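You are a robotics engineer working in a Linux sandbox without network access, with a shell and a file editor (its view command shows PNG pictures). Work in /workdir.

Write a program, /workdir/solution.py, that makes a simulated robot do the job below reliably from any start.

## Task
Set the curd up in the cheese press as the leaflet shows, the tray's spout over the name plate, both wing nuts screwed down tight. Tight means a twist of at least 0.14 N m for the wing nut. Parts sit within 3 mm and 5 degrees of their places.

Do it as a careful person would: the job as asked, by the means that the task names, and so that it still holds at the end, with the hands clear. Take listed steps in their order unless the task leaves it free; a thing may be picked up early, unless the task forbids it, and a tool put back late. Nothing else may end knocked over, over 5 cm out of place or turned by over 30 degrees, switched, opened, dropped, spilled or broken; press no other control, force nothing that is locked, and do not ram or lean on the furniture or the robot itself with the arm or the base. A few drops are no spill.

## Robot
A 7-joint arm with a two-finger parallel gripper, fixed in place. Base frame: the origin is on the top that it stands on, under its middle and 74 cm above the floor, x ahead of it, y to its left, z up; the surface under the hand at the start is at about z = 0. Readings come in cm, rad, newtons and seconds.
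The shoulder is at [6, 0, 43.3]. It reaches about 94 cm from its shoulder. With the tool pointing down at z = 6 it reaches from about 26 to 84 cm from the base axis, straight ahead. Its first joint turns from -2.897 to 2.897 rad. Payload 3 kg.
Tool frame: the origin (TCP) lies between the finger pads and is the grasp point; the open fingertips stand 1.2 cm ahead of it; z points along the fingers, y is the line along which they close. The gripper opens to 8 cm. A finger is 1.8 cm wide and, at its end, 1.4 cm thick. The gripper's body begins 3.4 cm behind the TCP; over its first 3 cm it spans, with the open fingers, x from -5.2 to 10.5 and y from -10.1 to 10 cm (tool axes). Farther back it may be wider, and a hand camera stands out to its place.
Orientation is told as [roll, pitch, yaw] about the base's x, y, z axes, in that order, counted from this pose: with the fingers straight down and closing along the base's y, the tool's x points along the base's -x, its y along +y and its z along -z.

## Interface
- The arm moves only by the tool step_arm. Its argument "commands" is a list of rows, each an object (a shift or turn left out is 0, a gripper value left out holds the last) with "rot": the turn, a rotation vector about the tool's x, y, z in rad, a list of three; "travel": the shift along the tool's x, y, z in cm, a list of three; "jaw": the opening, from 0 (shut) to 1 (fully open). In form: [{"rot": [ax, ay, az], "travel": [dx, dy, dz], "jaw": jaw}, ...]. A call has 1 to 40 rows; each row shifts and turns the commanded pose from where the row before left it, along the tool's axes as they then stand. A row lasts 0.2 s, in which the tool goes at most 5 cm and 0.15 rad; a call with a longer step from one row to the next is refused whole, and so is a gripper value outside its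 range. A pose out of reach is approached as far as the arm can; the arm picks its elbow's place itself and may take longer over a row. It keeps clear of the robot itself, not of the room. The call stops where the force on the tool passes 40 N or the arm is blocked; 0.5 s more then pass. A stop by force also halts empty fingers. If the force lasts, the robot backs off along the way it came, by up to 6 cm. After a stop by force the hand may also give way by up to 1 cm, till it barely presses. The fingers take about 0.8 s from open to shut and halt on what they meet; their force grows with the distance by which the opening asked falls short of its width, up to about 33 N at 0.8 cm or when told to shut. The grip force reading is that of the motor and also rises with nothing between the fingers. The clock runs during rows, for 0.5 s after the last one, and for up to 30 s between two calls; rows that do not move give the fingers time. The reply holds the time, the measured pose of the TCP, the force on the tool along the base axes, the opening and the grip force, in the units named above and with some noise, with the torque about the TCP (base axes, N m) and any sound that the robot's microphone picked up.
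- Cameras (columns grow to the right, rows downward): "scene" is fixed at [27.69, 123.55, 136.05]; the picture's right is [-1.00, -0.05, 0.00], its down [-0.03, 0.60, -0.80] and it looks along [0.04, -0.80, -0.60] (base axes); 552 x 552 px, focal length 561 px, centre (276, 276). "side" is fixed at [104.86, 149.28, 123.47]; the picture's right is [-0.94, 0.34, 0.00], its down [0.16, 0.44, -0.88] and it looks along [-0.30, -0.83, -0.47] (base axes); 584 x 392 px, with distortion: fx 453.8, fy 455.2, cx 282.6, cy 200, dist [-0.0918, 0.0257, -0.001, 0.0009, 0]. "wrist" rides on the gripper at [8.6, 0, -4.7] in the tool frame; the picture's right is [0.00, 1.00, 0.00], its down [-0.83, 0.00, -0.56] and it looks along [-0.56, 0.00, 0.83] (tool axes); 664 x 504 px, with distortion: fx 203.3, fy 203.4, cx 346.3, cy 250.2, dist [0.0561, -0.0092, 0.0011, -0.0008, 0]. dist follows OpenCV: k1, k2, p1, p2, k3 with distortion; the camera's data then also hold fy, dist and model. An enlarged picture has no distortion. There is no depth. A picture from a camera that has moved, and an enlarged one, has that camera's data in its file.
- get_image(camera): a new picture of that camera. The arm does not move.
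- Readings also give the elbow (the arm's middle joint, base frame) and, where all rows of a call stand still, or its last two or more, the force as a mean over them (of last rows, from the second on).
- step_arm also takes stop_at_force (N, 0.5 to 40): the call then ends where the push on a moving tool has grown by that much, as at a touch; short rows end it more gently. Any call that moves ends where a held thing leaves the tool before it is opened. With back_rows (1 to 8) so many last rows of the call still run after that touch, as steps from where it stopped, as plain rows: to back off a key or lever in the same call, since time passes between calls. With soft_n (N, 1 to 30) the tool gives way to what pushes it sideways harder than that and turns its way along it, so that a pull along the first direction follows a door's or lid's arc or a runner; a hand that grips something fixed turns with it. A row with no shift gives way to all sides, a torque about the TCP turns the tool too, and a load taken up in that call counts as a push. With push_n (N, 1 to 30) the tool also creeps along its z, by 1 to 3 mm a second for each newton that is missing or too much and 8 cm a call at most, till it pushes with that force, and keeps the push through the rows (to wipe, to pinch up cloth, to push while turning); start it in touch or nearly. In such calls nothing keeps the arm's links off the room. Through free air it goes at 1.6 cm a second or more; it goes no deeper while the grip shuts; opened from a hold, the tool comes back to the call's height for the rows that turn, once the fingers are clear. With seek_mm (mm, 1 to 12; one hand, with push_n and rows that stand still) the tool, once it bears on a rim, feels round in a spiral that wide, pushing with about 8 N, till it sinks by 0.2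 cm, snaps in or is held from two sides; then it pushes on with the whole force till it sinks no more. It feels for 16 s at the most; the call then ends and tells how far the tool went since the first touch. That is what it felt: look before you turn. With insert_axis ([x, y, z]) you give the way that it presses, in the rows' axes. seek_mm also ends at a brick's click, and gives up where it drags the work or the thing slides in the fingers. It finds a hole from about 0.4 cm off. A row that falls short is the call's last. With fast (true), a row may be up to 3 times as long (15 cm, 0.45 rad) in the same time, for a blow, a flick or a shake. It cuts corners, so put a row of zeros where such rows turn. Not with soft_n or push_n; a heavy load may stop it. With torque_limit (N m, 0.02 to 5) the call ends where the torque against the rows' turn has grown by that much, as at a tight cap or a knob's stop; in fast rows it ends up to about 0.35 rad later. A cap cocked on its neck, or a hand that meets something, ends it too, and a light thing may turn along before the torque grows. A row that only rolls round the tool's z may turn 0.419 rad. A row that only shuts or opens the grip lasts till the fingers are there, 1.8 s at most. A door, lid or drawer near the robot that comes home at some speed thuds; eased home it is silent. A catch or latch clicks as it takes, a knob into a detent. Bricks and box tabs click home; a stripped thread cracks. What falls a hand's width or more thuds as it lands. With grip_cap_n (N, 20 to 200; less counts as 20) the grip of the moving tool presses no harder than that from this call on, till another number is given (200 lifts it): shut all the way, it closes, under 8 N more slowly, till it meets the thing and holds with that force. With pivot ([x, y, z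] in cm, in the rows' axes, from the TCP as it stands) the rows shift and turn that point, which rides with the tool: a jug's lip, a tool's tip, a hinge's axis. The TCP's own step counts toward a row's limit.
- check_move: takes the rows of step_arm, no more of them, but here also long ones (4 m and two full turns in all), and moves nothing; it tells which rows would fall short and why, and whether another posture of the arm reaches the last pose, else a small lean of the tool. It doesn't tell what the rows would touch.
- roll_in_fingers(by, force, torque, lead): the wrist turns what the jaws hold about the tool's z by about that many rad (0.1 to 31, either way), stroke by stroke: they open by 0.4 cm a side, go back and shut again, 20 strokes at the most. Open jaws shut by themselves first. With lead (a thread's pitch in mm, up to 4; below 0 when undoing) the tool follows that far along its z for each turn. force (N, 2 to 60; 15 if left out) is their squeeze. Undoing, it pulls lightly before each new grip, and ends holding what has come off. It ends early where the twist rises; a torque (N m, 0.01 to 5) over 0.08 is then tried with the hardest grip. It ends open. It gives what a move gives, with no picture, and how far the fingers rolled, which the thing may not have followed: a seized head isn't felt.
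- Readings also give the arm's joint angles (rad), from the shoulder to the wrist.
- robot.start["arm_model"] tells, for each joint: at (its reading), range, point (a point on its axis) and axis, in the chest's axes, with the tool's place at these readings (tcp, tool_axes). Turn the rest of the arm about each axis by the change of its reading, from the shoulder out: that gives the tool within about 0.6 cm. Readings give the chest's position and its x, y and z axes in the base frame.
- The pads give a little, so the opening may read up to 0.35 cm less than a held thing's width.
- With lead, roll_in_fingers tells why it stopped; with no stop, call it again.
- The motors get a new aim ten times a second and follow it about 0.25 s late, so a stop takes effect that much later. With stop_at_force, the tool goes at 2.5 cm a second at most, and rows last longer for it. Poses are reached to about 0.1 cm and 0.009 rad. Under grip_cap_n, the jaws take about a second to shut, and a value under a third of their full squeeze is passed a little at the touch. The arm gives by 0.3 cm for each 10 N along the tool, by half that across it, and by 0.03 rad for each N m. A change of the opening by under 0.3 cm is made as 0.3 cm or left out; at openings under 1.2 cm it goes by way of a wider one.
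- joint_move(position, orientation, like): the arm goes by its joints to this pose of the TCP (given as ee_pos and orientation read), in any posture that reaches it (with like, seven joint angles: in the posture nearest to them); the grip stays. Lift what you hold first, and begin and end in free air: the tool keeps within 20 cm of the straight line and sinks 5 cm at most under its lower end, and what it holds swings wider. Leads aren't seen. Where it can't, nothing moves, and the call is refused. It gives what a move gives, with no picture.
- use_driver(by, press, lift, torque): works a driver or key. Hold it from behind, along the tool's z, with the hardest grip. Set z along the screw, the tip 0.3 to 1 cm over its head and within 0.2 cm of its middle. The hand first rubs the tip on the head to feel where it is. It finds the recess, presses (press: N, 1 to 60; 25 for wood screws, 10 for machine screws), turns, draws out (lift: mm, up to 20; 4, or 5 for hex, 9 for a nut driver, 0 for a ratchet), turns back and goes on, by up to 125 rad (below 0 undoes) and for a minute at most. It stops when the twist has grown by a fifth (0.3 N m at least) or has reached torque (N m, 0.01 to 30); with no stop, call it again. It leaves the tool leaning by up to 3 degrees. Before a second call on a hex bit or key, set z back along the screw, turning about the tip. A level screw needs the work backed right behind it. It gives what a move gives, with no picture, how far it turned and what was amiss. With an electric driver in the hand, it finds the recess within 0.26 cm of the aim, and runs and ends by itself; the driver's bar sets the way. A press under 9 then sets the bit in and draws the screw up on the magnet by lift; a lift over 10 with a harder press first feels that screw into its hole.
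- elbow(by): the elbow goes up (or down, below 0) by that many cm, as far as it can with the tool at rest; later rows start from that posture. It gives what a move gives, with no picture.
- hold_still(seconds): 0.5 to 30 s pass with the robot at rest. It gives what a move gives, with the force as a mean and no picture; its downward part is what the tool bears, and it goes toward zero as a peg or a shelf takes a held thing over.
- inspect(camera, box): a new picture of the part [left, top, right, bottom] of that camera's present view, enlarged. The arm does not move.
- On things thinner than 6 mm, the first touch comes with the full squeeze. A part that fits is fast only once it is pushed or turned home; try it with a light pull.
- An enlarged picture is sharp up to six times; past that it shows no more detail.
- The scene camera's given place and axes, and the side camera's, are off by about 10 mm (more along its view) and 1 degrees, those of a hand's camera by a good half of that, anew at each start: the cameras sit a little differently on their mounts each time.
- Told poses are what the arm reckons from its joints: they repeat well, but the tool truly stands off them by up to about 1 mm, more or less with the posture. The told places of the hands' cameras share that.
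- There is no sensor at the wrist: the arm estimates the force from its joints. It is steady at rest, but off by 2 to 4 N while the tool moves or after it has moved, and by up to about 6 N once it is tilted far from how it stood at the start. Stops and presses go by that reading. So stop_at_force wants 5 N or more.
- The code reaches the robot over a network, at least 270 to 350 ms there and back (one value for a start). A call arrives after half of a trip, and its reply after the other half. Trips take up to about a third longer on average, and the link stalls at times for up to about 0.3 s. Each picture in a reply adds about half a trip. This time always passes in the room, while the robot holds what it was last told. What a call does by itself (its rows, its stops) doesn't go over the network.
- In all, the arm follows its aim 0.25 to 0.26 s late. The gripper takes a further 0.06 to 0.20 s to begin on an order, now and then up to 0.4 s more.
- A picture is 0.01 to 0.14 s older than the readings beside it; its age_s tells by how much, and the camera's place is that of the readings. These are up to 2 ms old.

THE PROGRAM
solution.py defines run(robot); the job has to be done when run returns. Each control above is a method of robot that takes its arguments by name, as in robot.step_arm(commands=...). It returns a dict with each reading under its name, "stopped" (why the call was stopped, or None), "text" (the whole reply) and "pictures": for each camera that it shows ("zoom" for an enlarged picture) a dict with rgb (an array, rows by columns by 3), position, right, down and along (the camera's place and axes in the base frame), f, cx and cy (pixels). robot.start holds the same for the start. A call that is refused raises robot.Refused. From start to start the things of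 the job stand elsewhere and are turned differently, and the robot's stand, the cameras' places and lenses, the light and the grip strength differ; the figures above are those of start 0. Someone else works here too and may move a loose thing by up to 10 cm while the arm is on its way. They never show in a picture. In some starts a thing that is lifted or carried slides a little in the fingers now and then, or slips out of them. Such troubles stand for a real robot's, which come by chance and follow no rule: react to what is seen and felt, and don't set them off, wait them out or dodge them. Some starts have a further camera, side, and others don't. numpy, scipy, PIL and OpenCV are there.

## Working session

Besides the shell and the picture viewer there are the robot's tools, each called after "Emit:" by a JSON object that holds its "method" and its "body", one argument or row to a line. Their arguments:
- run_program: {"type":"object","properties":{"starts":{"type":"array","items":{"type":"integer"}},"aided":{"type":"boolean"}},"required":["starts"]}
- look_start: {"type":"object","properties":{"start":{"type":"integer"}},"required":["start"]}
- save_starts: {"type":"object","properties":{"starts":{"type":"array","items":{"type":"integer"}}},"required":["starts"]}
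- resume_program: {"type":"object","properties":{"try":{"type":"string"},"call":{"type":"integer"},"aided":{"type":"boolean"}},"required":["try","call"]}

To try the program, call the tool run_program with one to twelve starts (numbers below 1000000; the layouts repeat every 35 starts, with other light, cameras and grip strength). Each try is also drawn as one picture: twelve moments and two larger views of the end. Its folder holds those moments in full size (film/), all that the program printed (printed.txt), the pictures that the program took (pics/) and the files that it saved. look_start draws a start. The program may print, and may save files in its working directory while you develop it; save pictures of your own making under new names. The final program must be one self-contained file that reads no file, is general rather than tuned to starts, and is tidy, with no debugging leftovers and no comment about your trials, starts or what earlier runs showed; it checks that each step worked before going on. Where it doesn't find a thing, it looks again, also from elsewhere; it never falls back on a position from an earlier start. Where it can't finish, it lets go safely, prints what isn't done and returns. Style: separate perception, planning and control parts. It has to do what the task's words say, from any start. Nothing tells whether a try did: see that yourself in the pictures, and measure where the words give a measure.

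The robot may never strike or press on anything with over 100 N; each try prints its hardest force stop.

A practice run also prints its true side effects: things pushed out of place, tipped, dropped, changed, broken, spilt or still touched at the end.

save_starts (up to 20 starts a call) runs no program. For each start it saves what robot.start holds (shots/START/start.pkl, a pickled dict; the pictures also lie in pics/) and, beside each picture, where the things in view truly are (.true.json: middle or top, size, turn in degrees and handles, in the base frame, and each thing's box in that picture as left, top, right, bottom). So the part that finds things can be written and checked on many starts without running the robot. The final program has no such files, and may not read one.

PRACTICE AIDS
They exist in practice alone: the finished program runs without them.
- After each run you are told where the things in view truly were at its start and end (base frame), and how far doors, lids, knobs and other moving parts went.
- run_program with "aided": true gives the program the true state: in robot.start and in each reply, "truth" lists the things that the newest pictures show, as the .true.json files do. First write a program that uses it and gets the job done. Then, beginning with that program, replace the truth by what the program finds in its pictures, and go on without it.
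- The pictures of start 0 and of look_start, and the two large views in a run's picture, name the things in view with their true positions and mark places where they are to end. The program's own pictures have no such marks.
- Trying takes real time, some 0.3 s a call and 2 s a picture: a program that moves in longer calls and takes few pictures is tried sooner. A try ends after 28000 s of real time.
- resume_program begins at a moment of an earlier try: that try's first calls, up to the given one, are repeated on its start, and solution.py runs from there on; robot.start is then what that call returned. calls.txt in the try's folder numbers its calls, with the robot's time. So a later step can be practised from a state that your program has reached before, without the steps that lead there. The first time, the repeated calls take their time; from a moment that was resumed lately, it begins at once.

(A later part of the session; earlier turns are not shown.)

```bash
cd /workdir && wc -l src/* && cat src/f_plan.py
```

```text
   380 src/a_geometry.py
   166 src/b_shapes.py
   202 src/b_z_kinds.py
   209 src/c_view.py
   441 src/d_search.py
   159 src/e_arm.py
   495 src/f_plan.py
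   374 src/g_control.py
   313 src/h_job.py
   102 src/h_screw.py
   145 src/i_run.py
  2986 total


# ======================================================================================
# Planning: where to look from, how to take a part and where to put it
# ======================================================================================

HAND_POINTS = surface_points(hand_solids(), 1.1)
FINGER_POINTS = surface_points(finger_solids(0.0)[3:], 0.45)
LIFT, HOVER_GAP, LOWEST_FLIGHT, HIGHEST_FLIGHT = 4.5, 2.2, 6.0, 50.0
EASY = 6.0
STEEPEST = np.cos(66 * DEG)
STARTING_TURN = 112 * DEG


def finger_points(opening):
    right = FINGER_POINTS + Y * opening / 2
    return np.vstack([right, right * (1, -1, 1)])


def hand_points(opening, held):
    return np.vstack([HAND_POINTS[::2], finger_points(opening)[::3]]
                     + ([held.pose(held.shape.skin)] if held else []))


def carried(poses, points):
    """The points, given in the tool's axes, at each of the tool's poses."""
    places, frames = np.array([p.p for p in poses]), np.array([p.R for p in poses])
    return points @ frames.transpose(0, 2, 1) + places[:, None]


def crowding(room):
    """The cost of having only so many cm of room."""
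    return np.where(room > 0.1, 0.3 / np.clip(room, 0.1, 1.5) - 0.2, np.inf)


def alike(part):
    """Poses at which the part would look the same; round parts are taken by steps."""
    pose = part.pose
    if not part.kind.turns and abs(pose.axis[2]) < 0.9999:
        level = unit(np.cross(Z, pose.axis))
        pose = Pose(pose.p, np.array([np.cross(level, pose.axis), level, pose.axis]).T)
    ends = [pose] + [pose @ Pose(2 * part.shape.middle, turn(Y * np.pi))] * part.kind.reversible
    return [end @ Pose(R=R) for end in ends for R in yaws(part.kind.turns or 24)]


def pinches(part):
    """Grips that suit a part just as it lies, for when none of its own can be had."""
    points = part.pose(surface_points(part.shape.solids, 0.07 * part.shape.reach)) - part.middle
    found = []
    for heading, tilt, roll in itertools.product(range(0, 360, 15), (-25, 0, 25, 45), (-15, 0, 15)):
        R = tool_axes(heading * DEG, tilt * DEG) @ turn(X * roll * DEG)
        local = points @ R
        for x, depth in itertools.product((-0.7, 0, 0.7), (0.4, 0.8, 1.2, 1.6)):
            q = local + (x, 0, depth)
            inset = np.minimum(0.85 - np.abs(q[:, 0]), np.minimum(q[:, 2] + 0.45, 1.15 - q[:, 2]))
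            touched, firm = q[inset > 0], q[inset > 0.2]
            if len(firm) < 8:
                continue
            ends = [firm[s * firm[:, 1] > (s * firm[:, 1]).max() - 0.1].mean(0) for s in SIDES]
            width, skew = np.ptp(touched[:, 1]), angle(ends[1] - ends[0], Y)
            edgy = width - np.ptp(firm[:, 1])
            centre = (touched[:, 1].max() + touched[:, 1].min()) / 2
            passing = np.abs(q[np.abs(q[:, 0]) < 1.1, 1] - centre).max() - width / 2
            if 0.3 < width < 7.4 and skew < 0.4 and edgy < 0.3 and passing < 0.45:
                tool = Pose(part.middle - R @ (x, -centre, depth), R)
                found.append(Grip(part.pose.inv() @ tool, width,
                                  3 * skew + 3 * edgy + abs(x) + depth, False))
    return found


def tip_grips(nut):
    """Level grips across the wing tips of a lying nut, which rests on its hub and one tip."""
    along, corners = unit(nut.pose.axis * (1, 1, 0)), nut.corners
    across = corners @ np.cross(Z, along)
    tips, found = corners[[across.argmin(), across.argmax()]], []
    for flip, tilt, gap in itertools.product((0, np.pi), range(-25, 66, 5), (0.09, 0.2)):
        R = tool_axes(np.arctan2(along[1], along[0]) + flip, tilt * DEG)
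        level = corners[:, 2].min() + gap - (FINGER_POINTS @ R[2]).min()
        places = np.r_[tips.mean(0)[:2], level] + np.arange(-1, 1, 0.04)[:, None] * along
        x, _, z = np.abs((tips - places[:, None]) @ R - 0.36 * Z).T
        inset = np.minimum(np.minimum(0.89 - x, 0.83 - z), (1.48 - x - z) * 0.7).min(0)
        if inset.max() > 0.12:
            found.append(Grip(nut.pose.inv() @ Pose(places[inset.argmax()], R), np.ptp(across),
                              12 * max(0.0, 0.3 - inset.max()), False))
    return found


def turned_about(place, pose, by):
    """The pose, turned about the upright line through a place."""
    return Pose(place, turn(Z * by)) @ pose.shifted(-place)


def seat_of(step, press):
    return press.pose @ Pose([step.side * POST_X, 0, step.kind.seat])


def sits_in_place(step, part, press):
    """Whether a part, as it was seen, sits on its seat.

    One that a post or a bore guides can be at the right height nowhere else, and it may rock
    there till the springs bear on it.
    """
    kind, seat = step.kind, seat_of(step, press)
    off, turned = part.pose.p - seat.p, heading(seat.R.T @ part.pose.R)
    low, high = (-1.0, 0.6) if kind is NUT_KIND else (-0.5, 0.5)
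    aside, lean = {TRAY_KIND: (0.4, 3.5), CURD_KIND: (0.3, 4.5), MOULD_KIND: (0.4, 4.5),
                   FOLLOWER_KIND: (0.6, 4.5), BLOCK_KIND: (0.6, 6)}.get(kind, (0.7, 10))
    if kind in (TRAY_KIND, CROSSBAR_KIND) and np.cos(kind.turns * turned) < np.cos(
            kind.turns * 5 * DEG):
        return False
    return (np.linalg.norm(off[:2]) < aside and low < off[2] < high
            and angle(part.pose.axis, Z) < lean * DEG)


@dataclasses.dataclass
class Choice:
    """A pose for the tool with its cost, and the pose that the part then has."""
    cost: float = np.inf
    tool: Pose = None
    part: Pose = None
    grip: Grip = None


@dataclasses.dataclass
class Transfer:
    """A way to take a part and put it down: on its seat, or on the board to be taken anew."""
    cost: float = np.inf
    pick: Choice = None
    put: Choice = None
    to_seat: bool = False

    def __bool__(self):
        return self.pick is not None


def cheapest(choices, further_cost, limit=np.inf):
    """The choice that costs least once further_cost is added, if any costs under limit."""
    choices, found = sorted(choices, key=lambda choice: choice.cost), Choice()
    for k in range(0, len(choices), 48):
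        batch = [c for c in choices[k:k + 48] if c.cost < min(limit, found.cost - 0.15)]
        if not batch:
            break
        for choice, extra in zip(batch, further_cost([c.tool for c in batch])):
            if choice.cost + extra < min(limit, found.cost):
                found = dataclasses.replace(choice, cost=choice.cost + extra)
    return found


def summed(*costs):
    """A cost of poses that asks each later cost only for the poses still possible."""
    def total(poses):
        sums = np.zeros(len(poses))
        for cost in costs:
            possible = np.flatnonzero(np.isfinite(sums))
            if len(possible):
                sums[possible] += cost([poses[i] for i in possible])
        return sums
    return total


class Planner:
    def __init__(self, kinematics, scene):
        self.kinematics, self.scene = kinematics, scene
        self.unreached, self.dents = [], []

    def link_room(self, joints):
        """How far the forearm keeps from everything, for rows of joint angles."""
        scene, balls = self.scene, self.kinematics.link_balls(joints)
        tall = [body for body in [scene.press, *scene.leaflets, *scene.loose]
                if body.corners[:, 2].max() > 4]
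        return np.min([balls[..., 2] - scene.ground.under(balls).clip(0, 5)]
                      + [body.distance(balls) for body in tall], axis=(0, 2)) - LINK_RADIUS

    def posture_cost(self, poses):
        joints, cost = self.kinematics.solve(poses)
        for other in self.unreached:
            apart = np.abs([p.twist_from(other) for p in poses]) / (2, 2, 2, 0.2, 0.2, 0.2)
            cost[apart.max(1) < 1] = np.inf
        return cost + crowding(0.5 * (self.link_room(joints) - 0.5))

    def way_out(self, tool):
        """Straight up within the fingers' plane; along the fingers close to the robot."""
        up, back = unit(Z - tool.R[:, 1] * tool.R[2, 1]), -tool.axis
        spans = [self.kinematics.wrist_span(tool.shifted(LIFT * way)) for way in (up, back)]
        column = tool(finger_points(6.0)[::4])[:, None] + np.arange(0, 12, 3)[:, None] * Z
        overhung = self.scene.stand.distance(column).min() < 0.7
        return back if overhung or spans[0] < min(EASY_SPAN[0], spans[1]) else up

    def hand_cost(self, bodies, held=()):
        """The cost of tool poses among some bodies, for fingers that close round what is held."""
        scene = self.scene
        for_fingers = scene.standing.with_bodies(bodies)
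        for_hand = for_fingers.with_bodies([scene.stand, *held])

        def cost(opening, width):
            def fingers(poses):
                points = carried(poses, finger_points(opening))
                shut = for_fingers.gaps(carried(poses, finger_points(width)))[0]
                room = np.minimum(for_fingers.clearance(points),
                                  scene.stand.distance(points).min(1))
                return crowding(room * (shut > 0.03)) + in_cloth(points)

            def hand(poses):
                points = carried(poses, HAND_POINTS)
                room = for_hand.clearance(points)
                cramped = np.where(room < 0.24, np.inf, crowding(room - 0.35).clip(0, 7))
                return cramped + in_cloth(points)

            return summed(fingers, hand, self.posture_cost, rising)

        def rising(poses):
            """A folded arm can lift the hand only by taking it outward, for which it needs room."""
            kinematics, costs = self.kinematics, np.zeros(len(poses))
            near = [k for k, pose in enumerate(poses) if kinematics.wrist_span(pose) < ROOMY_SPAN]
            if near:
                hovers = [poses[k].shifted(LIFT * self.way_out(poses[k])) for k in near]
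                costs[near] = 0.5 * kinematics.solve(hovers)[1]
                for k, hover in zip(near, hovers):
                    if np.isfinite(costs[k]):
                        way = kinematics.lifted(hover, np.arange(0, 16, 3), np.zeros(3))
                        costs[k] += 4 * (for_fingers.clearance(carried(way, HAND_POINTS)).min() < 0.5)
            return costs

        def in_cloth(points):
            return (scene.cloth.under(points) - points[..., 2]).max(1).clip(0) ** 2

        return cost

    def viewpoint(self, points, distance, now, slant=0.0, earlier=(), towards=None):
        """A tool pose from which the camera sees the points, slant away from straight down.

        Its line of sight differs from the earlier ones, and is near towards if that is given.
        """
        target, choices = points.mean(0), []
        azimuth = self.kinematics.azimuth(target)
        for yaw, tilt, aside in itertools.product(range(-90, 181, 30), (-15, 0, 12, 24),
                                                  (8, 20, 32)):
            R = tool_axes(azimuth + yaw * DEG, tilt * DEG)
            sight = R @ turn(Y * -aside * DEG) @ Z
            cost = (4 * (angle(sight, -Z) - slant) ** 2
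                    + sum(4 * max(0, 0.7 - angle(sight, other)) for other in earlier)
                    + (0 if towards is None else 6 * angle(sight, towards) ** 2)
                    + 0.12 * np.linalg.norm(rotvec(R @ now.R.T)))
            for scale in (1.0, 1.25, 1.6):
                place = target - scale * distance * sight - R @ CAMERA_IN_TOOL.p
                choices.append(Choice(cost + 1.5 * (scale - 1), Pose(place, R)))
        relief = self.scene.everything()
        hand = np.vstack([HAND_POINTS[::2]] + [finger_points(opening)[::3]
                                               for opening in (1.0, 4.5, FULL_OPENING)])
        screens = [body for body in self.scene.screens + self.scene.loose
                   if np.linalg.norm(body.middle - target) > 2]

        def room(poses):
            return np.where(relief.headroom(carried(poses, hand)) > 2.5, 0, np.inf)

        def hidden(poses):
            eyes = np.repeat(carried(poses, CAMERA_IN_TOOL.p[None]), len(points), 1).reshape(-1, 3)
            covered = [body.hides(np.tile(points, (len(poses), 1)), eyes) for body in screens]
            return 4 * np.any(covered, axis=0).reshape(len(poses), -1).mean(1)

        return cheapest(choices, summed(room, hidden, self.posture_cost)).tool

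    def column(self, pose, joints, heights, points):
        """Postures that lift the hand's points to some heights, and the least room on the way.

        They are not plumb where that is cramped.
        """
        scene, kinematics = self.scene, self.kinematics
        relief = scene.standing.with_bodies(scene.loose)

        def room(passed):
            return min(relief.clearance(passed).min(), scene.stand.distance(passed).min())

        def merit(aside):
            way = kinematics.lifted(pose, np.r_[0.5:2.5:0.5, 2.5:20:1.8], aside)
            return min(room(carried(way, points)), 0.7) - 0.03 * np.linalg.norm(aside)

        aside = np.zeros(3)
        for far in (1, 2, 4, 7, 10):
            if merit(aside) < 0.5:
                aside = max([aside] + [far * R[0] for R in yaws(8)], key=merit)
        rises = np.maximum(heights - pose.p[2], 0)
        postures = kinematics.solve(kinematics.lifted(pose, rises, aside), joints)[0]
        return postures, min(room(kinematics.carry(sweep(*ends), points))
                             for ends in zip(postures, postures[1:]))

    def route(self, start, end, opening, held=None):
        """Postures by which the hand rises, crosses as low as it clears all, and sinks again.

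        Each end of the way is given as (the tool's pose, the posture). None if there is no way.
        """
        points, relief = hand_points(opening, held), self.scene.everything()

        def clear(*ends):
            postures = sweep(*ends)
            passed = self.kinematics.carry(postures, points).reshape(-1, 3)
            return (passed[:, 2].min() > LOWEST_FLIGHT and relief.headroom(passed) > 1.5
                    and self.link_room(postures).min() > 1.0)

        if end[0].apart_from(self.kinematics.tool_at(end[1])) > 0.3:
            return None
        if clear(start[1], end[1]):
            return [end[1]]
        lowest = min(start[0].p[2], end[0].p[2])
        heights = np.arange(lowest, max(lowest + 5, HIGHEST_FLIGHT), LEVEL)
        (up, _), (down, room) = (self.column(*place, heights, points) for place in (start, end))
        top = next((k for k in range(len(heights)) if clear(up[k], down[k])), len(heights) - 1)
        way = [*thinned(up[:top + 1], clear), down[top], *thinned(down[top::-1], clear)]
        return way if room > 0 else None

    def unfolded(self, pose, opening, held=None):
        """The pose moved outward, for a cramped arm, as far as the hand keeps clear."""
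        way = straight(pose, self.kinematics.within_span(pose, ROOMY_SPAN, FULL_STRETCH))
        room = self.scene.everything().headroom(carried(way, hand_points(opening, held)))
        return [pose, *way][np.argmin(np.r_[room > 1, False])]

    def insertion(self, step, grip, cost=None, limit=np.inf):
        """The best pose in which to let a part go over its seat."""
        kind, seat = step.kind, seat_of(step, self.scene.press)
        cost = cost or self.hand_cost(self.scene.loose)
        count = kind.turns if kind in (TRAY_KIND, CROSSBAR_KIND) else 24
        choices = [Choice(1.2 * drop, pose @ grip.tool, pose, grip)
                   for drop in {0, kind.drop / 2, kind.drop} for R in yaws(count)
                   for pose in [seat @ Pose(drop * Z, R)]]
        if not step.side:
            choices = [c for c in choices if c.tool(CAMERA_IN_TOOL.p)[2] > c.part.p[2] + 1]

        def from_lookout(poses):
            lookouts = [[pose.shifted(by) for pose in poses] for by in self.lookouts(step)]
            return 0.5 * np.min([self.kinematics.solve(poses)[1] for poses in lookouts], axis=0)

        def from_over_posts(poses):
            return self.kinematics.solve([p.shifted(POST_TOP * Z) for p in poses])[1].clip(0, 3)

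        def turning_on(poses):
            spare = self.kinematics.high[6] - self.kinematics.solve(poses)[0][:, 6]
            return np.where(spare > STARTING_TURN + 0.45, 0, np.inf) + self.posture_cost(
                [turned_about(seat.p, pose, -STARTING_TURN) for pose in poses])

        further = {TRAY_KIND: [from_over_posts], NUT_KIND: [turning_on]}.get(kind, [])
        return cheapest(choices, summed(cost(grip.release, grip.width), from_lookout, *further),
                        limit)

    def lookouts(self, step):
        """Shifts from its seat by which a held part leaves its guide in sight."""
        rise = Z * (step.kind.entry - step.kind.seat + HOVER_GAP)
        asides = (-5.0, 5.0) if step.kind is CROSSBAR_KIND else (0.0,)
        return [rise + aside * self.scene.press.pose.R[:, 1] for aside in asides]

    def free_spots(self, part, relief):
        """Some places on the board with room for the part, the roomiest and handiest first."""
        grid = np.mgrid[-30:31:2.0, -16:13:2.0, BOARD_TOP:2].reshape(3, -1).T
        spots, radii = self.scene.board.pose(grid), np.arange(0.0, 13, 0.75)
        rings = radii[:, None, None] * yaws(32)[:, 0]
        rise = relief.under(spots[:, None, None] + rings) - BOARD_TOP
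        flat, free = (np.where(blocked.any(2), radii[:, None].T, 13).min(1)
                      for blocked in (np.abs(rise) > 0.2, rise > 0.2))
        radius = np.linalg.norm(spots[:, :2] - self.kinematics.shoulder[:2], axis=1)
        merit = (free + np.minimum(flat, 5) - 0.25 * np.abs(radius - 47)
                 - 0.04 * np.linalg.norm(spots - part.middle, axis=1))
        long = part.kind is CROSSBAR_KIND
        chosen = []
        for k in np.argsort(-merit):
            if (flat[k] > (2 if long else min(part.shape.reach, 6) + 0.7)
                    and all(np.linalg.norm(spots[k] - other) > 5 for other in chosen)):
                chosen.append(spots[k])
        return chosen[:12 if long else 4]

    def putting_aside(self, part, bodies):
        """A planner of where to let a part go on the board: upright, or in some attitude."""
        relief = self.scene.standing.with_bodies([self.scene.stand, *bodies])
        spots, cost = self.free_spots(part, relief), self.hand_cost(bodies)
        outline = part.shape.skin[::3] * 1.05

        def attitudes_for(grip):
            closing, most = grip.tool.R[:, 1], part.kind.settles * DEG
            for base in (np.eye(3), swing(closing, unit(closing * (1, 1, 0)))):
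                for lean in np.unique(np.linspace(-most, most, 9)):
                    R = turn(base @ closing * lean) @ base
                    if angle(R[:, 2], Z) <= most + 0.01:
                        yield 1.5 * (angle(R[:, 2], Z) / max(most, 0.1)) ** 2, R

        def plan(grip, attitude=None, limit=np.inf, turns=yaws(12)):
            choices = []
            for price, R in attitudes_for(grip) if attitude is None else [(0.0, attitude)]:
                if (R @ grip.tool.R)[2, 2] > -STEEPEST or price > limit:
                    continue
                height = 0.06 - (part.shape.corners @ R[2]).min()
                poses = [Pose(spot + height * Z, yaw) @ Pose(R=R) for spot in spots
                         for yaw in self.scene.board.pose.R @ turns]
                levels = relief.under(carried(poses, outline)) if poses else []
                choices += [Choice(price + 0.1 * (k // 12), pose @ grip.tool, pose, grip)
                            for k, (pose, level) in enumerate(zip(poses, levels))
                            if level.max() < BOARD_TOP + 0.2 and level.mean() > 0.9 * BOARD_TOP]
            return cheapest(choices, cost(grip.release, grip.width), limit)

        return plan

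    def best_transfer(self, part, grips, poses, putting, limit=np.inf):
        """The transfer with the grip that serves both taking and putting best."""
        def awkwardness(R):
            dented = sum((R[:, 1] @ dent) ** 8 for dent in self.dents[-4:] * part.kind.soft)
            return 0.6 * (1 + R[2, 2]) + 5 * R[2, 1] ** 2 + 2 * dented

        options = []
        for grip in grips:
            frames = [(pose, pose.R @ grip.tool.R) for pose in poses]
            choices = [Choice(grip.cost + awkwardness(R), pose @ grip.tool, pose, grip)
                       for pose, R in frames if R[2, 2] < -STEEPEST and abs(R[2, 1]) < 0.45]
            options += [choices] * bool(choices)
        cost, found = self.hand_cost(self.scene.others(part), [part]), Transfer()
        for choices in sorted(options, key=lambda choices: min(c.cost for c in choices)):
            grip, room = choices[0].grip, min(limit, found.cost - 0.2)
            pick = cheapest(choices, cost(grip.opening, grip.width), room)
            put = putting(pick, room - pick.cost) if pick.tool else Choice()
            if put.tool:
                found = Transfer(pick.cost + put.cost, pick, put)
        return found

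    def direct(self, part, step):
        cost = self.hand_cost(self.scene.others(part))
        found = self.best_transfer(part, [g for g in part.kind.grips if g.final], alike(part),
                                   lambda pick, limit: self.insertion(step, pick.grip, cost, limit))
        return dataclasses.replace(found, to_seat=True)

    def standing_up(self, part, limit=np.inf):
        """The transfer that stands a part upright on a free spot."""
        plan = self.putting_aside(part, self.scene.others(part))

        def upright(pick, most):
            return plan(pick.grip, None, most)

        found = self.best_transfer(part, part.kind.grips, alike(part), upright, limit)
        if part.kind is NUT_KIND and abs(part.pose.axis[2]) < 0.6:
            found = self.best_transfer(part, tip_grips(part), [part.pose], upright,
                                       min(limit, found.cost)) or found
        return found

    def relocation(self, part, easy, limit=np.inf):
        """The transfer that brings a part to a free spot: upright if it can, else as it lies."""
        plan = self.putting_aside(part, self.scene.others(part))
        found = self.standing_up(part, limit)

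        def as_it_lies(pick, most):
            return plan(pick.grip, pick.part.R, most)

        if found.cost > easy:
            found = self.best_transfer(part, part.kind.grips, alike(part), as_it_lies,
                                       min(limit, found.cost) - 3.5) or found
        if not found and limit == np.inf:
            found = self.best_transfer(part, pinches(part), [part.pose], as_it_lies)
        return found

    def laying_down(self, part, grip, upright, avoided=()):
        """Where to let a held part go: upright, or else so that it is easily stood up later."""
        plan = self.putting_aside(part, [*self.scene.loose, *avoided])
        found = plan(grip) if upright else Choice()
        if found.tool:
            return found
        attitude = part.pose.R
        if part.kind is NUT_KIND and part.pose.axis[2] < -0.9:
            attitude = turn(attitude[:, 0] * 30 * DEG) @ attitude
        for put in sorted((plan(grip, attitude, turns=R[None]) for R in yaws(12)),
                          key=lambda put: put.cost):
            if put.cost < found.cost > 0.8 * EASY:
                later = self.standing_up(Part(part.kind, put.part), min(found.cost, 2 * EASY)).cost
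                if put.cost + min(later, 2 * EASY) < found.cost:
                    found = dataclasses.replace(put, cost=put.cost + min(later, 2 * EASY))
        return found if found.tool else plan(grip, FINGERS_DOWN @ grip.tool.R.T)

    def transfer(self, part, step, moves=0):
        """How to take a part: straight to its seat, or first to a spot where it lies better.

        The more moves it has had already, the more awkward a grip may be.
        """
        easy, direct = EASY * (1 + moves), self.direct(part, step)
        if direct.cost < easy:
            return direct
        return self.relocation(part, easy, direct.cost - 3) or direct

    def among(self, loose):
        """A planner for the same scene with only these parts lying about."""
        scene = copy.copy(self.scene)
        scene.loose = loose
        return Planner(self.kinematics, scene)

    def in_the_way(self, part, step):
        """The neighbours that bar the way in which a part could otherwise be taken."""
        pick = self.among([part]).transfer(part, step).pick

        def bars(other):
            cost = self.among([other]).hand_cost([other], [part])
            return np.isinf(cost(pick.grip.opening, pick.grip.width)([pick.tool])[0])

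        return [other for other in self.scene.others(part) if pick and bars(other)]
```

```bash
cd /workdir && cat src/e_arm.py
```

```text
# ======================================================================================
# Planning: what the arm reaches and which way it goes
# ======================================================================================

FLANGE_BACK, WRIST_OFFSET, LINK_RADIUS = 20.7, 8.8, 6.2
EASY_SPAN, ROOMY_SPAN, FULL_STRETCH = (21.0, 69.0), 30.0, 71.3
LEVEL = 2.5
SWEEP_STEP = np.array([0.02, 0.02, 0.03, 0.03, 0.06, 0.06, 0.1])


def spin(axes, angles):
    """Rotation matrices about one axis for many angles."""
    k = np.cross(np.eye(3), axes)
    return (np.eye(3) + np.sin(angles)[:, None, None] * k
            + (1 - np.cos(angles))[:, None, None] * (k @ k))


class Kinematics:
    def __init__(self, start):
        model = start["arm_model"]
        chest = Pose(start["chest position"], np.array(start["chest axes"]).T)
        self.zero = np.array(model["at"])
        self.low, self.high = np.array(model["range"]).T
        self.points = chest(model["point"])
        self.axes = unit(np.array(model["axis"]) @ chest.R.T)
        self.tool = chest @ Pose(model["tcp"], np.array(model["tool_axes"]).T)
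        self.shoulder = self.points[0]

    def forward(self, joints):
        """For rows of joint angles: joint points, joint axes, tool places and tool axes."""
        R, t = np.tile(np.eye(3), (len(joints), 1, 1)), np.zeros((len(joints), 3))
        points, axes = [], []
        for i, (point, axis) in enumerate(zip(self.points, self.axes)):
            points.append(R @ point + t)
            axes.append(R @ axis)
            R = R @ spin(axis, joints[:, i] - self.zero[i])
            t = points[-1] - R @ point
        return np.stack(points, 1), np.stack(axes, 1), R @ self.tool.p + t, R @ self.tool.R

    def tool_at(self, joints):
        _, _, places, frames = self.forward(joints[None])
        return Pose(places[0], frames[0])

    def carry(self, joints, points):
        """The points, given in the tool's axes, in each of some postures."""
        _, _, places, frames = self.forward(joints)
        return points @ frames.transpose(0, 2, 1) + places[:, None]

    def azimuth(self, place):
        return np.arctan2(*(place - self.shoulder)[1::-1])

    def first_guess(self, pose):
        """A posture with the elbow up that faces a pose and has the hand rolled like it."""
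        azimuth = self.azimuth(pose.p)
        relative = turn(-Z * azimuth) @ pose.R @ FINGERS_DOWN
        roll = rotvec(swing(Z, relative[:, 2]).T @ relative)[2]
        return azimuth, 0.3, 0, 2.1, 0, 0.75, 135 * DEG - (roll + 135 * DEG) % (2 * np.pi)

    def wrist(self, pose):
        """Where the wrist stands from the shoulder, with the elbow up."""
        flange = pose.p - FLANGE_BACK * pose.axis - self.shoulder
        inward = -unit(np.r_[flange[:2], 0]) - 0.3 * Z * (pose.axis[:2] @ unit(flange[:2]))
        return flange + WRIST_OFFSET * unit(inward - pose.axis * (inward @ pose.axis))

    def wrist_span(self, pose):
        return np.linalg.norm(self.wrist(pose))

    def within_span(self, pose, least, most):
        """The pose, moved level toward or away from the shoulder till the arm reaches it."""
        for _ in range(3):
            wrist = self.wrist(pose)
            span, level = np.linalg.norm(wrist), wrist * (1, 1, 0)
            if least <= span <= most:
                break
            radius = np.sqrt(max(np.clip(span, least, most) ** 2 - wrist[2] ** 2, 0))
            pose = pose.shifted(radius * unit(level) - level)
        return pose

    def solve(self, poses, near=None):
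        """Joint angles for each pose, and its strain: 0 if easy, infinite out of reach.

        They lie close to the posture near, or else have the elbow as high as the limits allow.
        """
        places, frames = np.array([p.p for p in poses]), np.array([p.R for p in poses])
        joints = np.array([self.first_guess(p) if near is None else near for p in poses])
        free_steps, stride = (22, 0.4) if near is None else (0, 0.15)
        scale = np.r_[np.ones(3), np.full(3, 25.0)]
        for step in range(30):
            points, axes, tcp, R = self.forward(joints)
            miss = scale * np.c_[places - tcp, rotvec(frames @ R.transpose(0, 2, 1))]
            J = (scale * np.concatenate([np.cross(axes, tcp[:, None] - points), axes], 2))
            inverse = J @ np.linalg.inv(J.transpose(0, 2, 1) @ J + 2.0 * np.eye(6))
            wish = self._crowding(joints) * -1.5
            wish[:, 2] -= 0.3 * joints[:, 2]
            wish *= step < free_steps
            left = miss - np.einsum("nij,ni->nj", J, wish)
            change = wish + np.einsum("nij,nj->ni", inverse, left)
            change /= np.maximum(1, np.abs(change).max(1, keepdims=True) / stride)
            joints = np.clip(joints + change, self.low + 0.03, self.high - 0.03)
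        strain = (np.abs(joints[:, 2] * np.sin(joints[:, 1])) + 0.3 * np.abs(joints[:, 2])
                  + 6 * (self._crowding(joints) ** 2).sum(1)
                  + 12 * np.abs(joints[:, 2]) * np.maximum(0.35 - np.abs(joints[:, 5]), 0)
                  + 3 * np.maximum(joints[:, 3] - 2.8, 0) + 2 * np.maximum(1.0 - joints[:, 3], 0))
        strain[(np.linalg.norm(miss, axis=1) > 0.15) | (joints[:, 3] < 0.68)] = np.inf
        return joints, strain

    def _crowding(self, joints):
        crowding = (np.maximum(joints - (self.high - 0.45), 0)
                    + np.minimum(joints - (self.low + 0.45), 0))
        crowding[:, 3] = 0
        return crowding

    def posture_for(self, pose, then=None):
        """The posture for a pose; if it can be, one from which the arm goes straight on to then."""
        if then:
            joints = self.solve([pose], self.solve([then])[0][0])[0][0]
            if pose.apart_from(self.tool_at(joints)) < 0.15:
                return joints
        return self.solve([pose])[0][0]

    def lifted(self, pose, rises, aside):
        """The pose raised by some amounts, stepping aside at first and as the arm's span asks."""
        span = self.wrist_span(pose)
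        limits = min(span - 0.01, EASY_SPAN[0]), max(span + 0.01, EASY_SPAN[1])
        return [self.within_span(pose.shifted(rise * Z + min(rise / LEVEL, 1) * aside), *limits)
                for rise in rises]

    def link_balls(self, joints):
        """Centres of balls, LINK_RADIUS wide, that cover the forearm and wrist."""
        points, axes, _, _ = self.forward(joints)
        elbow, wrist, side = points[:, 3], points[:, 5], axes[:, 5]
        balls = [wrist + s * (elbow - wrist) + d * side
                 for s in (0, 0.15, 0.3, 0.5, 0.75, 1) for d in (0, 6.5 * (s < 0.6))]
        return np.stack(balls, 1)


def straight(start, end, step=1.0, turn_step=0.1):
    """Poses along the straight way from start (left out) to end."""
    twist = end.twist_from(start)
    count = int(np.ceil(max(np.linalg.norm(twist[:3]) / step,
                            np.linalg.norm(twist[3:]) / turn_step, 1e-6)))
    return [start.nudged(twist * (i + 1) / count) for i in range(count)]


def sweep(start, end):
    """Postures, about 1.5 cm apart at the hand, while the joints turn evenly from start to end."""
    return np.linspace(start, end, 2 + int(np.abs((end - start) / SWEEP_STEP).max()))


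def thinned(postures, clear):
    """The postures after the first, less those that a short or a clear sweep can skip."""
    here, *rest = postures
    while rest:
        last = next((k for k in range(len(rest) - 1, 0, -1)
                     if np.abs(rest[k] - here).max() < 0.2 or clear(here, rest[k])), 0)
        here, *rest = rest[last:]
        yield here
```

```bash
cd /workdir && cat src/g_control.py
```

```text
# ======================================================================================
# Control: moving the arm and taking pictures
# ======================================================================================

# Paces, in cm a row.
CREEP, GENTLE, CAREFUL, BRISK = 0.14, 0.45, 0.75, 4.5
MAX_ROWS, SHORT_SWEEP, LONG_SWEEP = 40, 0.2, 1.2
NO_WAY = "no way was found"


class Setback(Exception):
    """Something went otherwise than planned, and the step has to be begun anew."""


class NoWay(Setback):
    """The hand cannot be brought to a pose, which is ruled out from then on."""


class GiveUp(Exception):
    """The job cannot be finished."""


class Arm:
    def __init__(self, robot):
        self.robot = robot
        self.lens = robot.start["pictures"]["wrist"]
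        self.mount, self.careful = CAMERA_IN_TOOL, False
        self._read(robot.start)

    def _read(self, reply):
        lean = Rotation.from_euler("xyz", reply["orientation"]).as_matrix()
        self.tool = Pose(reply["ee_pos"], lean @ FINGERS_DOWN)
        self.width, self.joints = reply["width"], np.array(reply["joint angles"])
        self.force, self.torque = np.array(reply["contact_force"]), np.array(reply["ft_torque"])
        self.grip_force = reply["gripper_force"]
        return reply.get("stopped")

    def rows(self, poses, pace):
        rows, here = [], self.tool
        limits = (min(pace, CAREFUL), 0.07) if self.careful else (pace, 0.14)
        for pose in poses:
            for there in straight(here, pose, *limits):
                rows.append({"rot": rotvec(here.R.T @ there.R).tolist(),
                             "travel": here.local(there.p).tolist()})
                here = there
        return rows

    def send(self, rows, **options):
        """Runs the rows; tells why the arm stopped, if it did."""
        for batch in np.array_split(rows, -(-len(rows) // MAX_ROWS)):
            stopped = self._read(self.robot.step_arm(commands=list(batch), **options))
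            if stopped:
                return stopped
        return None

    def false_alarm(self, stopped):
        return bool(stopped) and "left the tool" in stopped and self.grips_something()

    def follow(self, poses, pace=BRISK, **options):
        """Moves through the poses, and goes on after a false alarm about the grip."""
        stopped = self.send(self.rows(poses, pace), **options)
        if self.false_alarm(stopped):
            rest = poses[int(np.argmin([self.miss(pose) for pose in poses])):]
            stopped = self.send(self.rows(rest, pace), **options)
        return stopped

    def sweep_to(self, pose, joints):
        """Goes to a pose and posture by the joints; tells why the arm stopped, if it did."""
        lean = Rotation.from_matrix(pose.R @ FINGERS_DOWN).as_euler("xyz")
        aim = {"position": pose.p.tolist(), "orientation": lean.tolist(), "like": joints.tolist()}
        try:
            stopped = self._read(self.robot.joint_move(**aim))
            if self.false_alarm(stopped):
                stopped = self._read(self.robot.joint_move(**aim))
        except self.robot.Refused:
            stopped = NO_WAY
        return stopped

    def grips_something(self, least_width=0.0):
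        """Whether the jaws bear on a thing, at once or after a pause."""
        for pause in (1.5, 0):
            if self.width > max(0.08, least_width) and self.grip_force > 0.7:
                return True
            if pause:
                self.wait(pause)
        return False

    def steady_grip_force(self):
        self.wait(2.5)
        readings = []
        for _ in range(5):
            self.wait(0.5)
            readings.append(self.grip_force)
        return np.mean(np.sort(readings)[:4])

    def miss(self, pose):
        return pose.apart_from(self.tool)

    def settle(self, pose, within=0.045):
        for _ in range(4):
            if self.miss(pose) < within:
                break
            if self.follow([pose], 2.0):
                raise Setback("the hand met something")

    def feel(self, pose, pace, force):
        """Moves straight to a pose; tells whether a touch ended the move."""
        return self.follow([pose], pace, stop_at_force=force)

    def roll(self, by, pace, jaws=None, **options):
        """Rolls about the tool's z by so many rad a row, first setting the jaws if told to."""
        count = int(np.ceil(abs(by) / pace))
        first = [] if jaws is None else [{"jaw": jaws / FULL_OPENING}]
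        return self.send(first + [{"rot": [0, 0, by / max(count, 1)]}] * count + [{}], **options)

    def reaches(self, poses):
        reply = self.robot.check_move(commands=self.rows(poses, 12.0)[:MAX_ROWS])
        return "fall short" not in reply["text"]

    def raise_elbow(self):
        with contextlib.suppress(self.robot.Refused):
            self._read(self.robot.elbow(by=25))

    def wait(self, seconds):
        self._read(self.robot.hold_still(seconds=seconds))

    def set_jaws(self, *widths):
        """Takes the jaws through some widths, and on to the last if a stop halts them."""
        rows = [{"jaw": float(np.clip(width / FULL_OPENING, 0, 1))} for width in widths] + [{}]
        if self.send(rows):
            self.send(rows[-2:])

    def seek_down(self):
        """Pressing lightly downward, feels round in a small spiral till the hand sinks."""
        self.send([{}, {}], push_n=5, seek_mm=3, insert_axis=(-self.tool.R[2]).tolist())

    def view(self, points=None, most=6.0):
        """A picture of the hand's camera, enlarged to the points if there are any."""
        if points is None:
            picture = self.robot.get_image(camera="wrist")["pictures"]["wrist"]
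        else:
            whole = View(self.lens, np.zeros(3), self.width)
            whole.eye = self.tool @ self.mount
            pixels = whole.project(points).clip(0, whole.size)
            low, high = pixels.min(0), pixels.max(0)
            size = whole.size / np.clip(min(whole.size / np.maximum(high - low, 1)), 1, most)
            corner = np.clip((low + high - size) / 2, 0, whole.size - size)
            frame = [float(v) for v in (*corner, *(corner + size))]
            picture = self.robot.inspect(camera="wrist", box=frame)["pictures"]["zoom"]
        return View(picture, self.tool.p, self.width, self.mount)


class Rover:
    """Takes the hand about the scene, clear of what is known to stand there, and looks."""

    def __init__(self, robot):
        self.arm, self.kinematics = Arm(robot), Kinematics(robot.start)
        self.scene = self.planner = self.held = None
        self.grip_width, self.setbacks = 0.0, 0
        self.grey = np.zeros(3)

    def travel(self, target, then=None):
        """Goes to a target; if it can't, that is ruled out, with the pose meant to follow it."""
        arm = self.arm
        if target is None:
            raise Setback("no free pose was found for the hand")
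        goal = target, self.kinematics.posture_for(target, then)
        for slowly in (arm.careful, False, False):
            route = self.planner.route((arm.tool, arm.joints), goal, arm.width, self.held)
            if route is None:
                break
            done = self.glide(route) if slowly else all(map(self.take_posture, route))
            if done and arm.miss(target) < 0.5:
                return
            if abs(arm.joints[2]) > 1.0:
                self.unfold()
        self.planner.unreached += [target, then or target]
        raise NoWay("the arm cannot get to a pose")

    def unfold(self):
        """Brings the elbow of a cramped arm up again."""
        arm = self.arm
        arm.follow([self.planner.unfolded(arm.tool, arm.width, self.held)], 2.0)
        arm.raise_elbow()

    def glide(self, route):
        """Takes the hand along a route by rows, which shake a lightly held part less."""
        postures = [self.arm.joints, *route]
        poses = [self.kinematics.tool_at(joints) for ends in zip(postures, route)
                 for joints in sweep(*ends)[1:]]
        return self.arrived(poses[-1], self.arm.follow(poses))

    def take_posture(self, goal, start=None):
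        """Turns the joints evenly to a posture; tells whether they got there.

        A sweep that is long or is refused is halved, and a short one that is refused goes by rows.
        """
        arm = self.arm
        start = arm.joints if start is None else start
        turns, pose = np.abs(goal - start), self.kinematics.tool_at(goal)
        if turns.max() < 0.012:
            return True
        stopped = NO_WAY if turns[:-1].max() > LONG_SWEEP else arm.sweep_to(pose, goal)
        if stopped is NO_WAY and turns.max() > SHORT_SWEEP:
            middle = (start + goal) / 2
            return self.take_posture(middle, start) and self.take_posture(goal, middle)
        if stopped is NO_WAY:
            stopped = arm.follow([pose], 3.0)
        return self.arrived(pose, stopped)

    def arrived(self, pose, stopped):
        self.check_hold()
        if stopped:
            raise Setback("the hand was stopped on its way")
        return self.arm.miss(pose) < 1.0

    def note_held(self, part):
        self.held, self.arm.careful = part, bool(part and part.kind.soft)

    def still_holds(self):
        if self.held and not self.arm.grips_something(0.6 * self.grip_width):
            self.note_held(None)
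        return self.held is not None

    def check_hold(self):
        if self.held and not self.still_holds():
            raise Setback("the part has slipped from the fingers")

    def look(self, points=None, most=6.0):
        view = self.arm.view(points, most)
        if self.scene:
            screens = self.scene.screens + self.scene.loose
            if self.held:
                screens.append(self.held.placed(view.tool @ self.held.pose))
            view.balance(self.scene.board, screens, self.grey)
            self.grey = view.grey
        return view

    def look_from(self, points, distance, frame=None, **wishes):
        """Goes to a viewpoint for the points and takes a picture of them, or of a frame."""
        for _ in range(4):
            with contextlib.suppress(NoWay):
                self.travel(self.planner.viewpoint(points, distance, self.arm.tool, **wishes))
                return self.look(points if frame is None else frame)
        raise Setback("no viewpoint was reached")

    def look_from_two_sides(self, points, distance, frame, slant):
        first = self.look_from(points, distance, frame, slant=slant)
        sight = unit(points.mean(0) - first.eye.p)
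        return [first, self.look_from(points, distance, frame, slant=slant, earlier=[sight])]

    def overview(self, azimuth):
        radial = turn(Z * azimuth)[:, 0]
        pose = Pose(np.r_[self.kinematics.shoulder[:2], 48] + 43 * radial,
                    tool_axes(azimuth, 15 * DEG))
        if self.scene:
            self.travel(pose)
        else:
            self.take_posture(self.kinematics.posture_for(pose))
        return self.look()

    def calibrate(self):
        """(support, pose) of the camera on the hand: from a wide picture, then from close-ups."""
        arm = self.arm
        arm.set_jaws(FULL_OPENING)
        arm.mount = CAMERA_IN_TOOL
        arm.mount = camera_mount([self.look(arm.tool([(0, -8, 0), (0, 8, 0)]), 1.3)] * 2, 1.5)[1]
        fingers = [Body(open_fingers_shape([side]), arm.tool) for side in SIDES]
        return camera_mount([self.look(padded(finger, 0.8), 5.5) for finger in fingers], 0.4)

    def find_press(self):
        """Looks round for the press, and sets the scene up by it."""
        ahead, mount = self.kinematics.azimuth(self.arm.tool.p), (0.0, None)
        for tries, aside in enumerate((0, 35, -35, 70, -70, 15, -15)):
            overview = self.overview(np.clip(ahead + aside * DEG, -2.2, 2.2))
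            if mount[0] < 0.8:
                mount = best([mount, self.calibrate()])
            self.arm.mount = mount[1] or CAMERA_IN_TOOL
            overview.eye = overview.tool @ self.arm.mount
            score, press = best(press_near(overview, place) for place in press_candidates(overview))
            if press:
                score, press = press_near(self.look(padded(press, 5)), press.pose.p)
            if score > SURE and mount[0] > 0.8 - 0.07 * tries:
                break
        else:
            raise GiveUp("the press was not found")
        if press.pose.local(np.zeros(3))[1] > 0:
            press = press.turned(turn(Z * np.pi))
        self.set_scene(press, overview)
        self.check_name_plate(overview)
        return overview

    def set_scene(self, press, overview):
        self.scene = Scene(press)
        self.planner = Planner(self.kinematics, self.scene)
        overview.balance(self.scene.board, self.scene.screens, self.grey)
        self.grey = overview.grey
        self.scene.note_surroundings(overview, [])

    def check_name_plate(self, overview):
        """Makes sure of the side on which the name plate is, and turns the scene if need be."""
        press, yellow = self.scene.press, np.zeros(2)
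        for side, slant in itertools.product(SIDES, (0.5,)):
            sight = unit(press.pose.R @ (0, -side * np.tan(slant), -1))
            view = self.look_from(press.pose([(x, 0, z) for x in (-12, 12) for z in (2, 18)]), 30,
                                  padded(press, 3), slant=slant, towards=sight)
            score, press = refit(press, [view], (0.6, 0.25), slack(1, 0.05, 0.1, 3))
            yellow = np.maximum(yellow, name_plate_sides(press, view))
            if abs(yellow[0] - yellow[1]) > 0.08:
                break
        if yellow[1] > yellow[0]:
            self.set_scene(press.turned(turn(Z * np.pi)), overview)
        else:
            self.scene.press = press

    def measure_press(self):
        """Fixes the press's pose from two sides; seeks it afresh if it has been moved."""
        scene = self.scene
        press = scene.press
        for least in (1.2 * SURE, 0.9 * SURE):
            points = press.pose([(x, y, 5) for x in (-8, 8) for y in (-6, 6)])
            views = self.look_from_two_sides(points, 27, padded(press, 2.5), 0.35)
            score, press = press_again(press, views, scene.stack)
            if score > least:
                scene.press = press
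                return scene.update()
            view = self.look_from(points, 40, padded(press, 12))
            score, found = best(press_near(view, place) for place in press_candidates(view))
            if score > 0.7 * SURE:
                askew = found.pose.R[:, 0] @ press.pose.R[:, 0] < 0
                press = found.turned(turn(Z * np.pi * askew))
        raise Setback("the press is not where it was")

    def survey(self, overview=None, spread=1.0, slant=0.0):
        """Pictures the board and the table round it tile by tile, and notes what lies there."""
        scene, views = self.scene, []
        for x, y in ((-26, -14), (-26, 10), (0, 10), (26, 10), (26, -14), (0, -14)):
            centre = np.array([x * spread, y * spread, 1])
            inner, frame = (scene.board.pose([centre + (a * wide, b * 0.88 * wide, 0)
                                              for a in SIDES for b in SIDES])
                            for wide in (8, 17 * spread))
            try:
                views.append(self.look_from(inner, 38, frame, slant=slant))
            except Setback as setback:
                print("A tile was left out:", setback)
        if overview:
            scene.note_surroundings(overview, views)
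        scene.note_loose_parts(views)

    def examine(self, rough):
        """A close look from two sides at a part noted earlier: (the part, the views)."""
        scene, kind = self.scene, rough.kind
        screens = scene.screens + scene.others(rough)
        core = min(0.5 * kind.shape.reach, 0.6 * kind.shape.middle[2])
        part, views, sights, distance = rough, [], [], 15 + 1.3 * kind.shape.reach
        for _ in range(3):
            views.append(self.look_from(around(part.middle + 0.3 * Z, core), distance,
                                        padded(part, 2.0), slant=0.45, earlier=sights))
            sights.append(unit(part.middle - views[-1].eye.p))
            score, found = best([
                locate(kind, part.middle, views[-2:], scene.ground, screens, len(views) > 1),
                sharpened(part, views[-2:], scene.ground, screens, 0.3)])
            if score < 0.5 * SURE:
                break
            part = found
            if len(views) > 1 and all(likeness(part, [view], screens, give=0.15) > 0.9 * SURE
                                      for view in views[-2:]):
                scene.loose = scene.others(rough) + [part]
                return part, views[-2:]
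        scene.false_leads.append(rough)
        scene.loose = scene.others(rough)
        raise Setback(f"the {kind.name} is not where it was noted")
```

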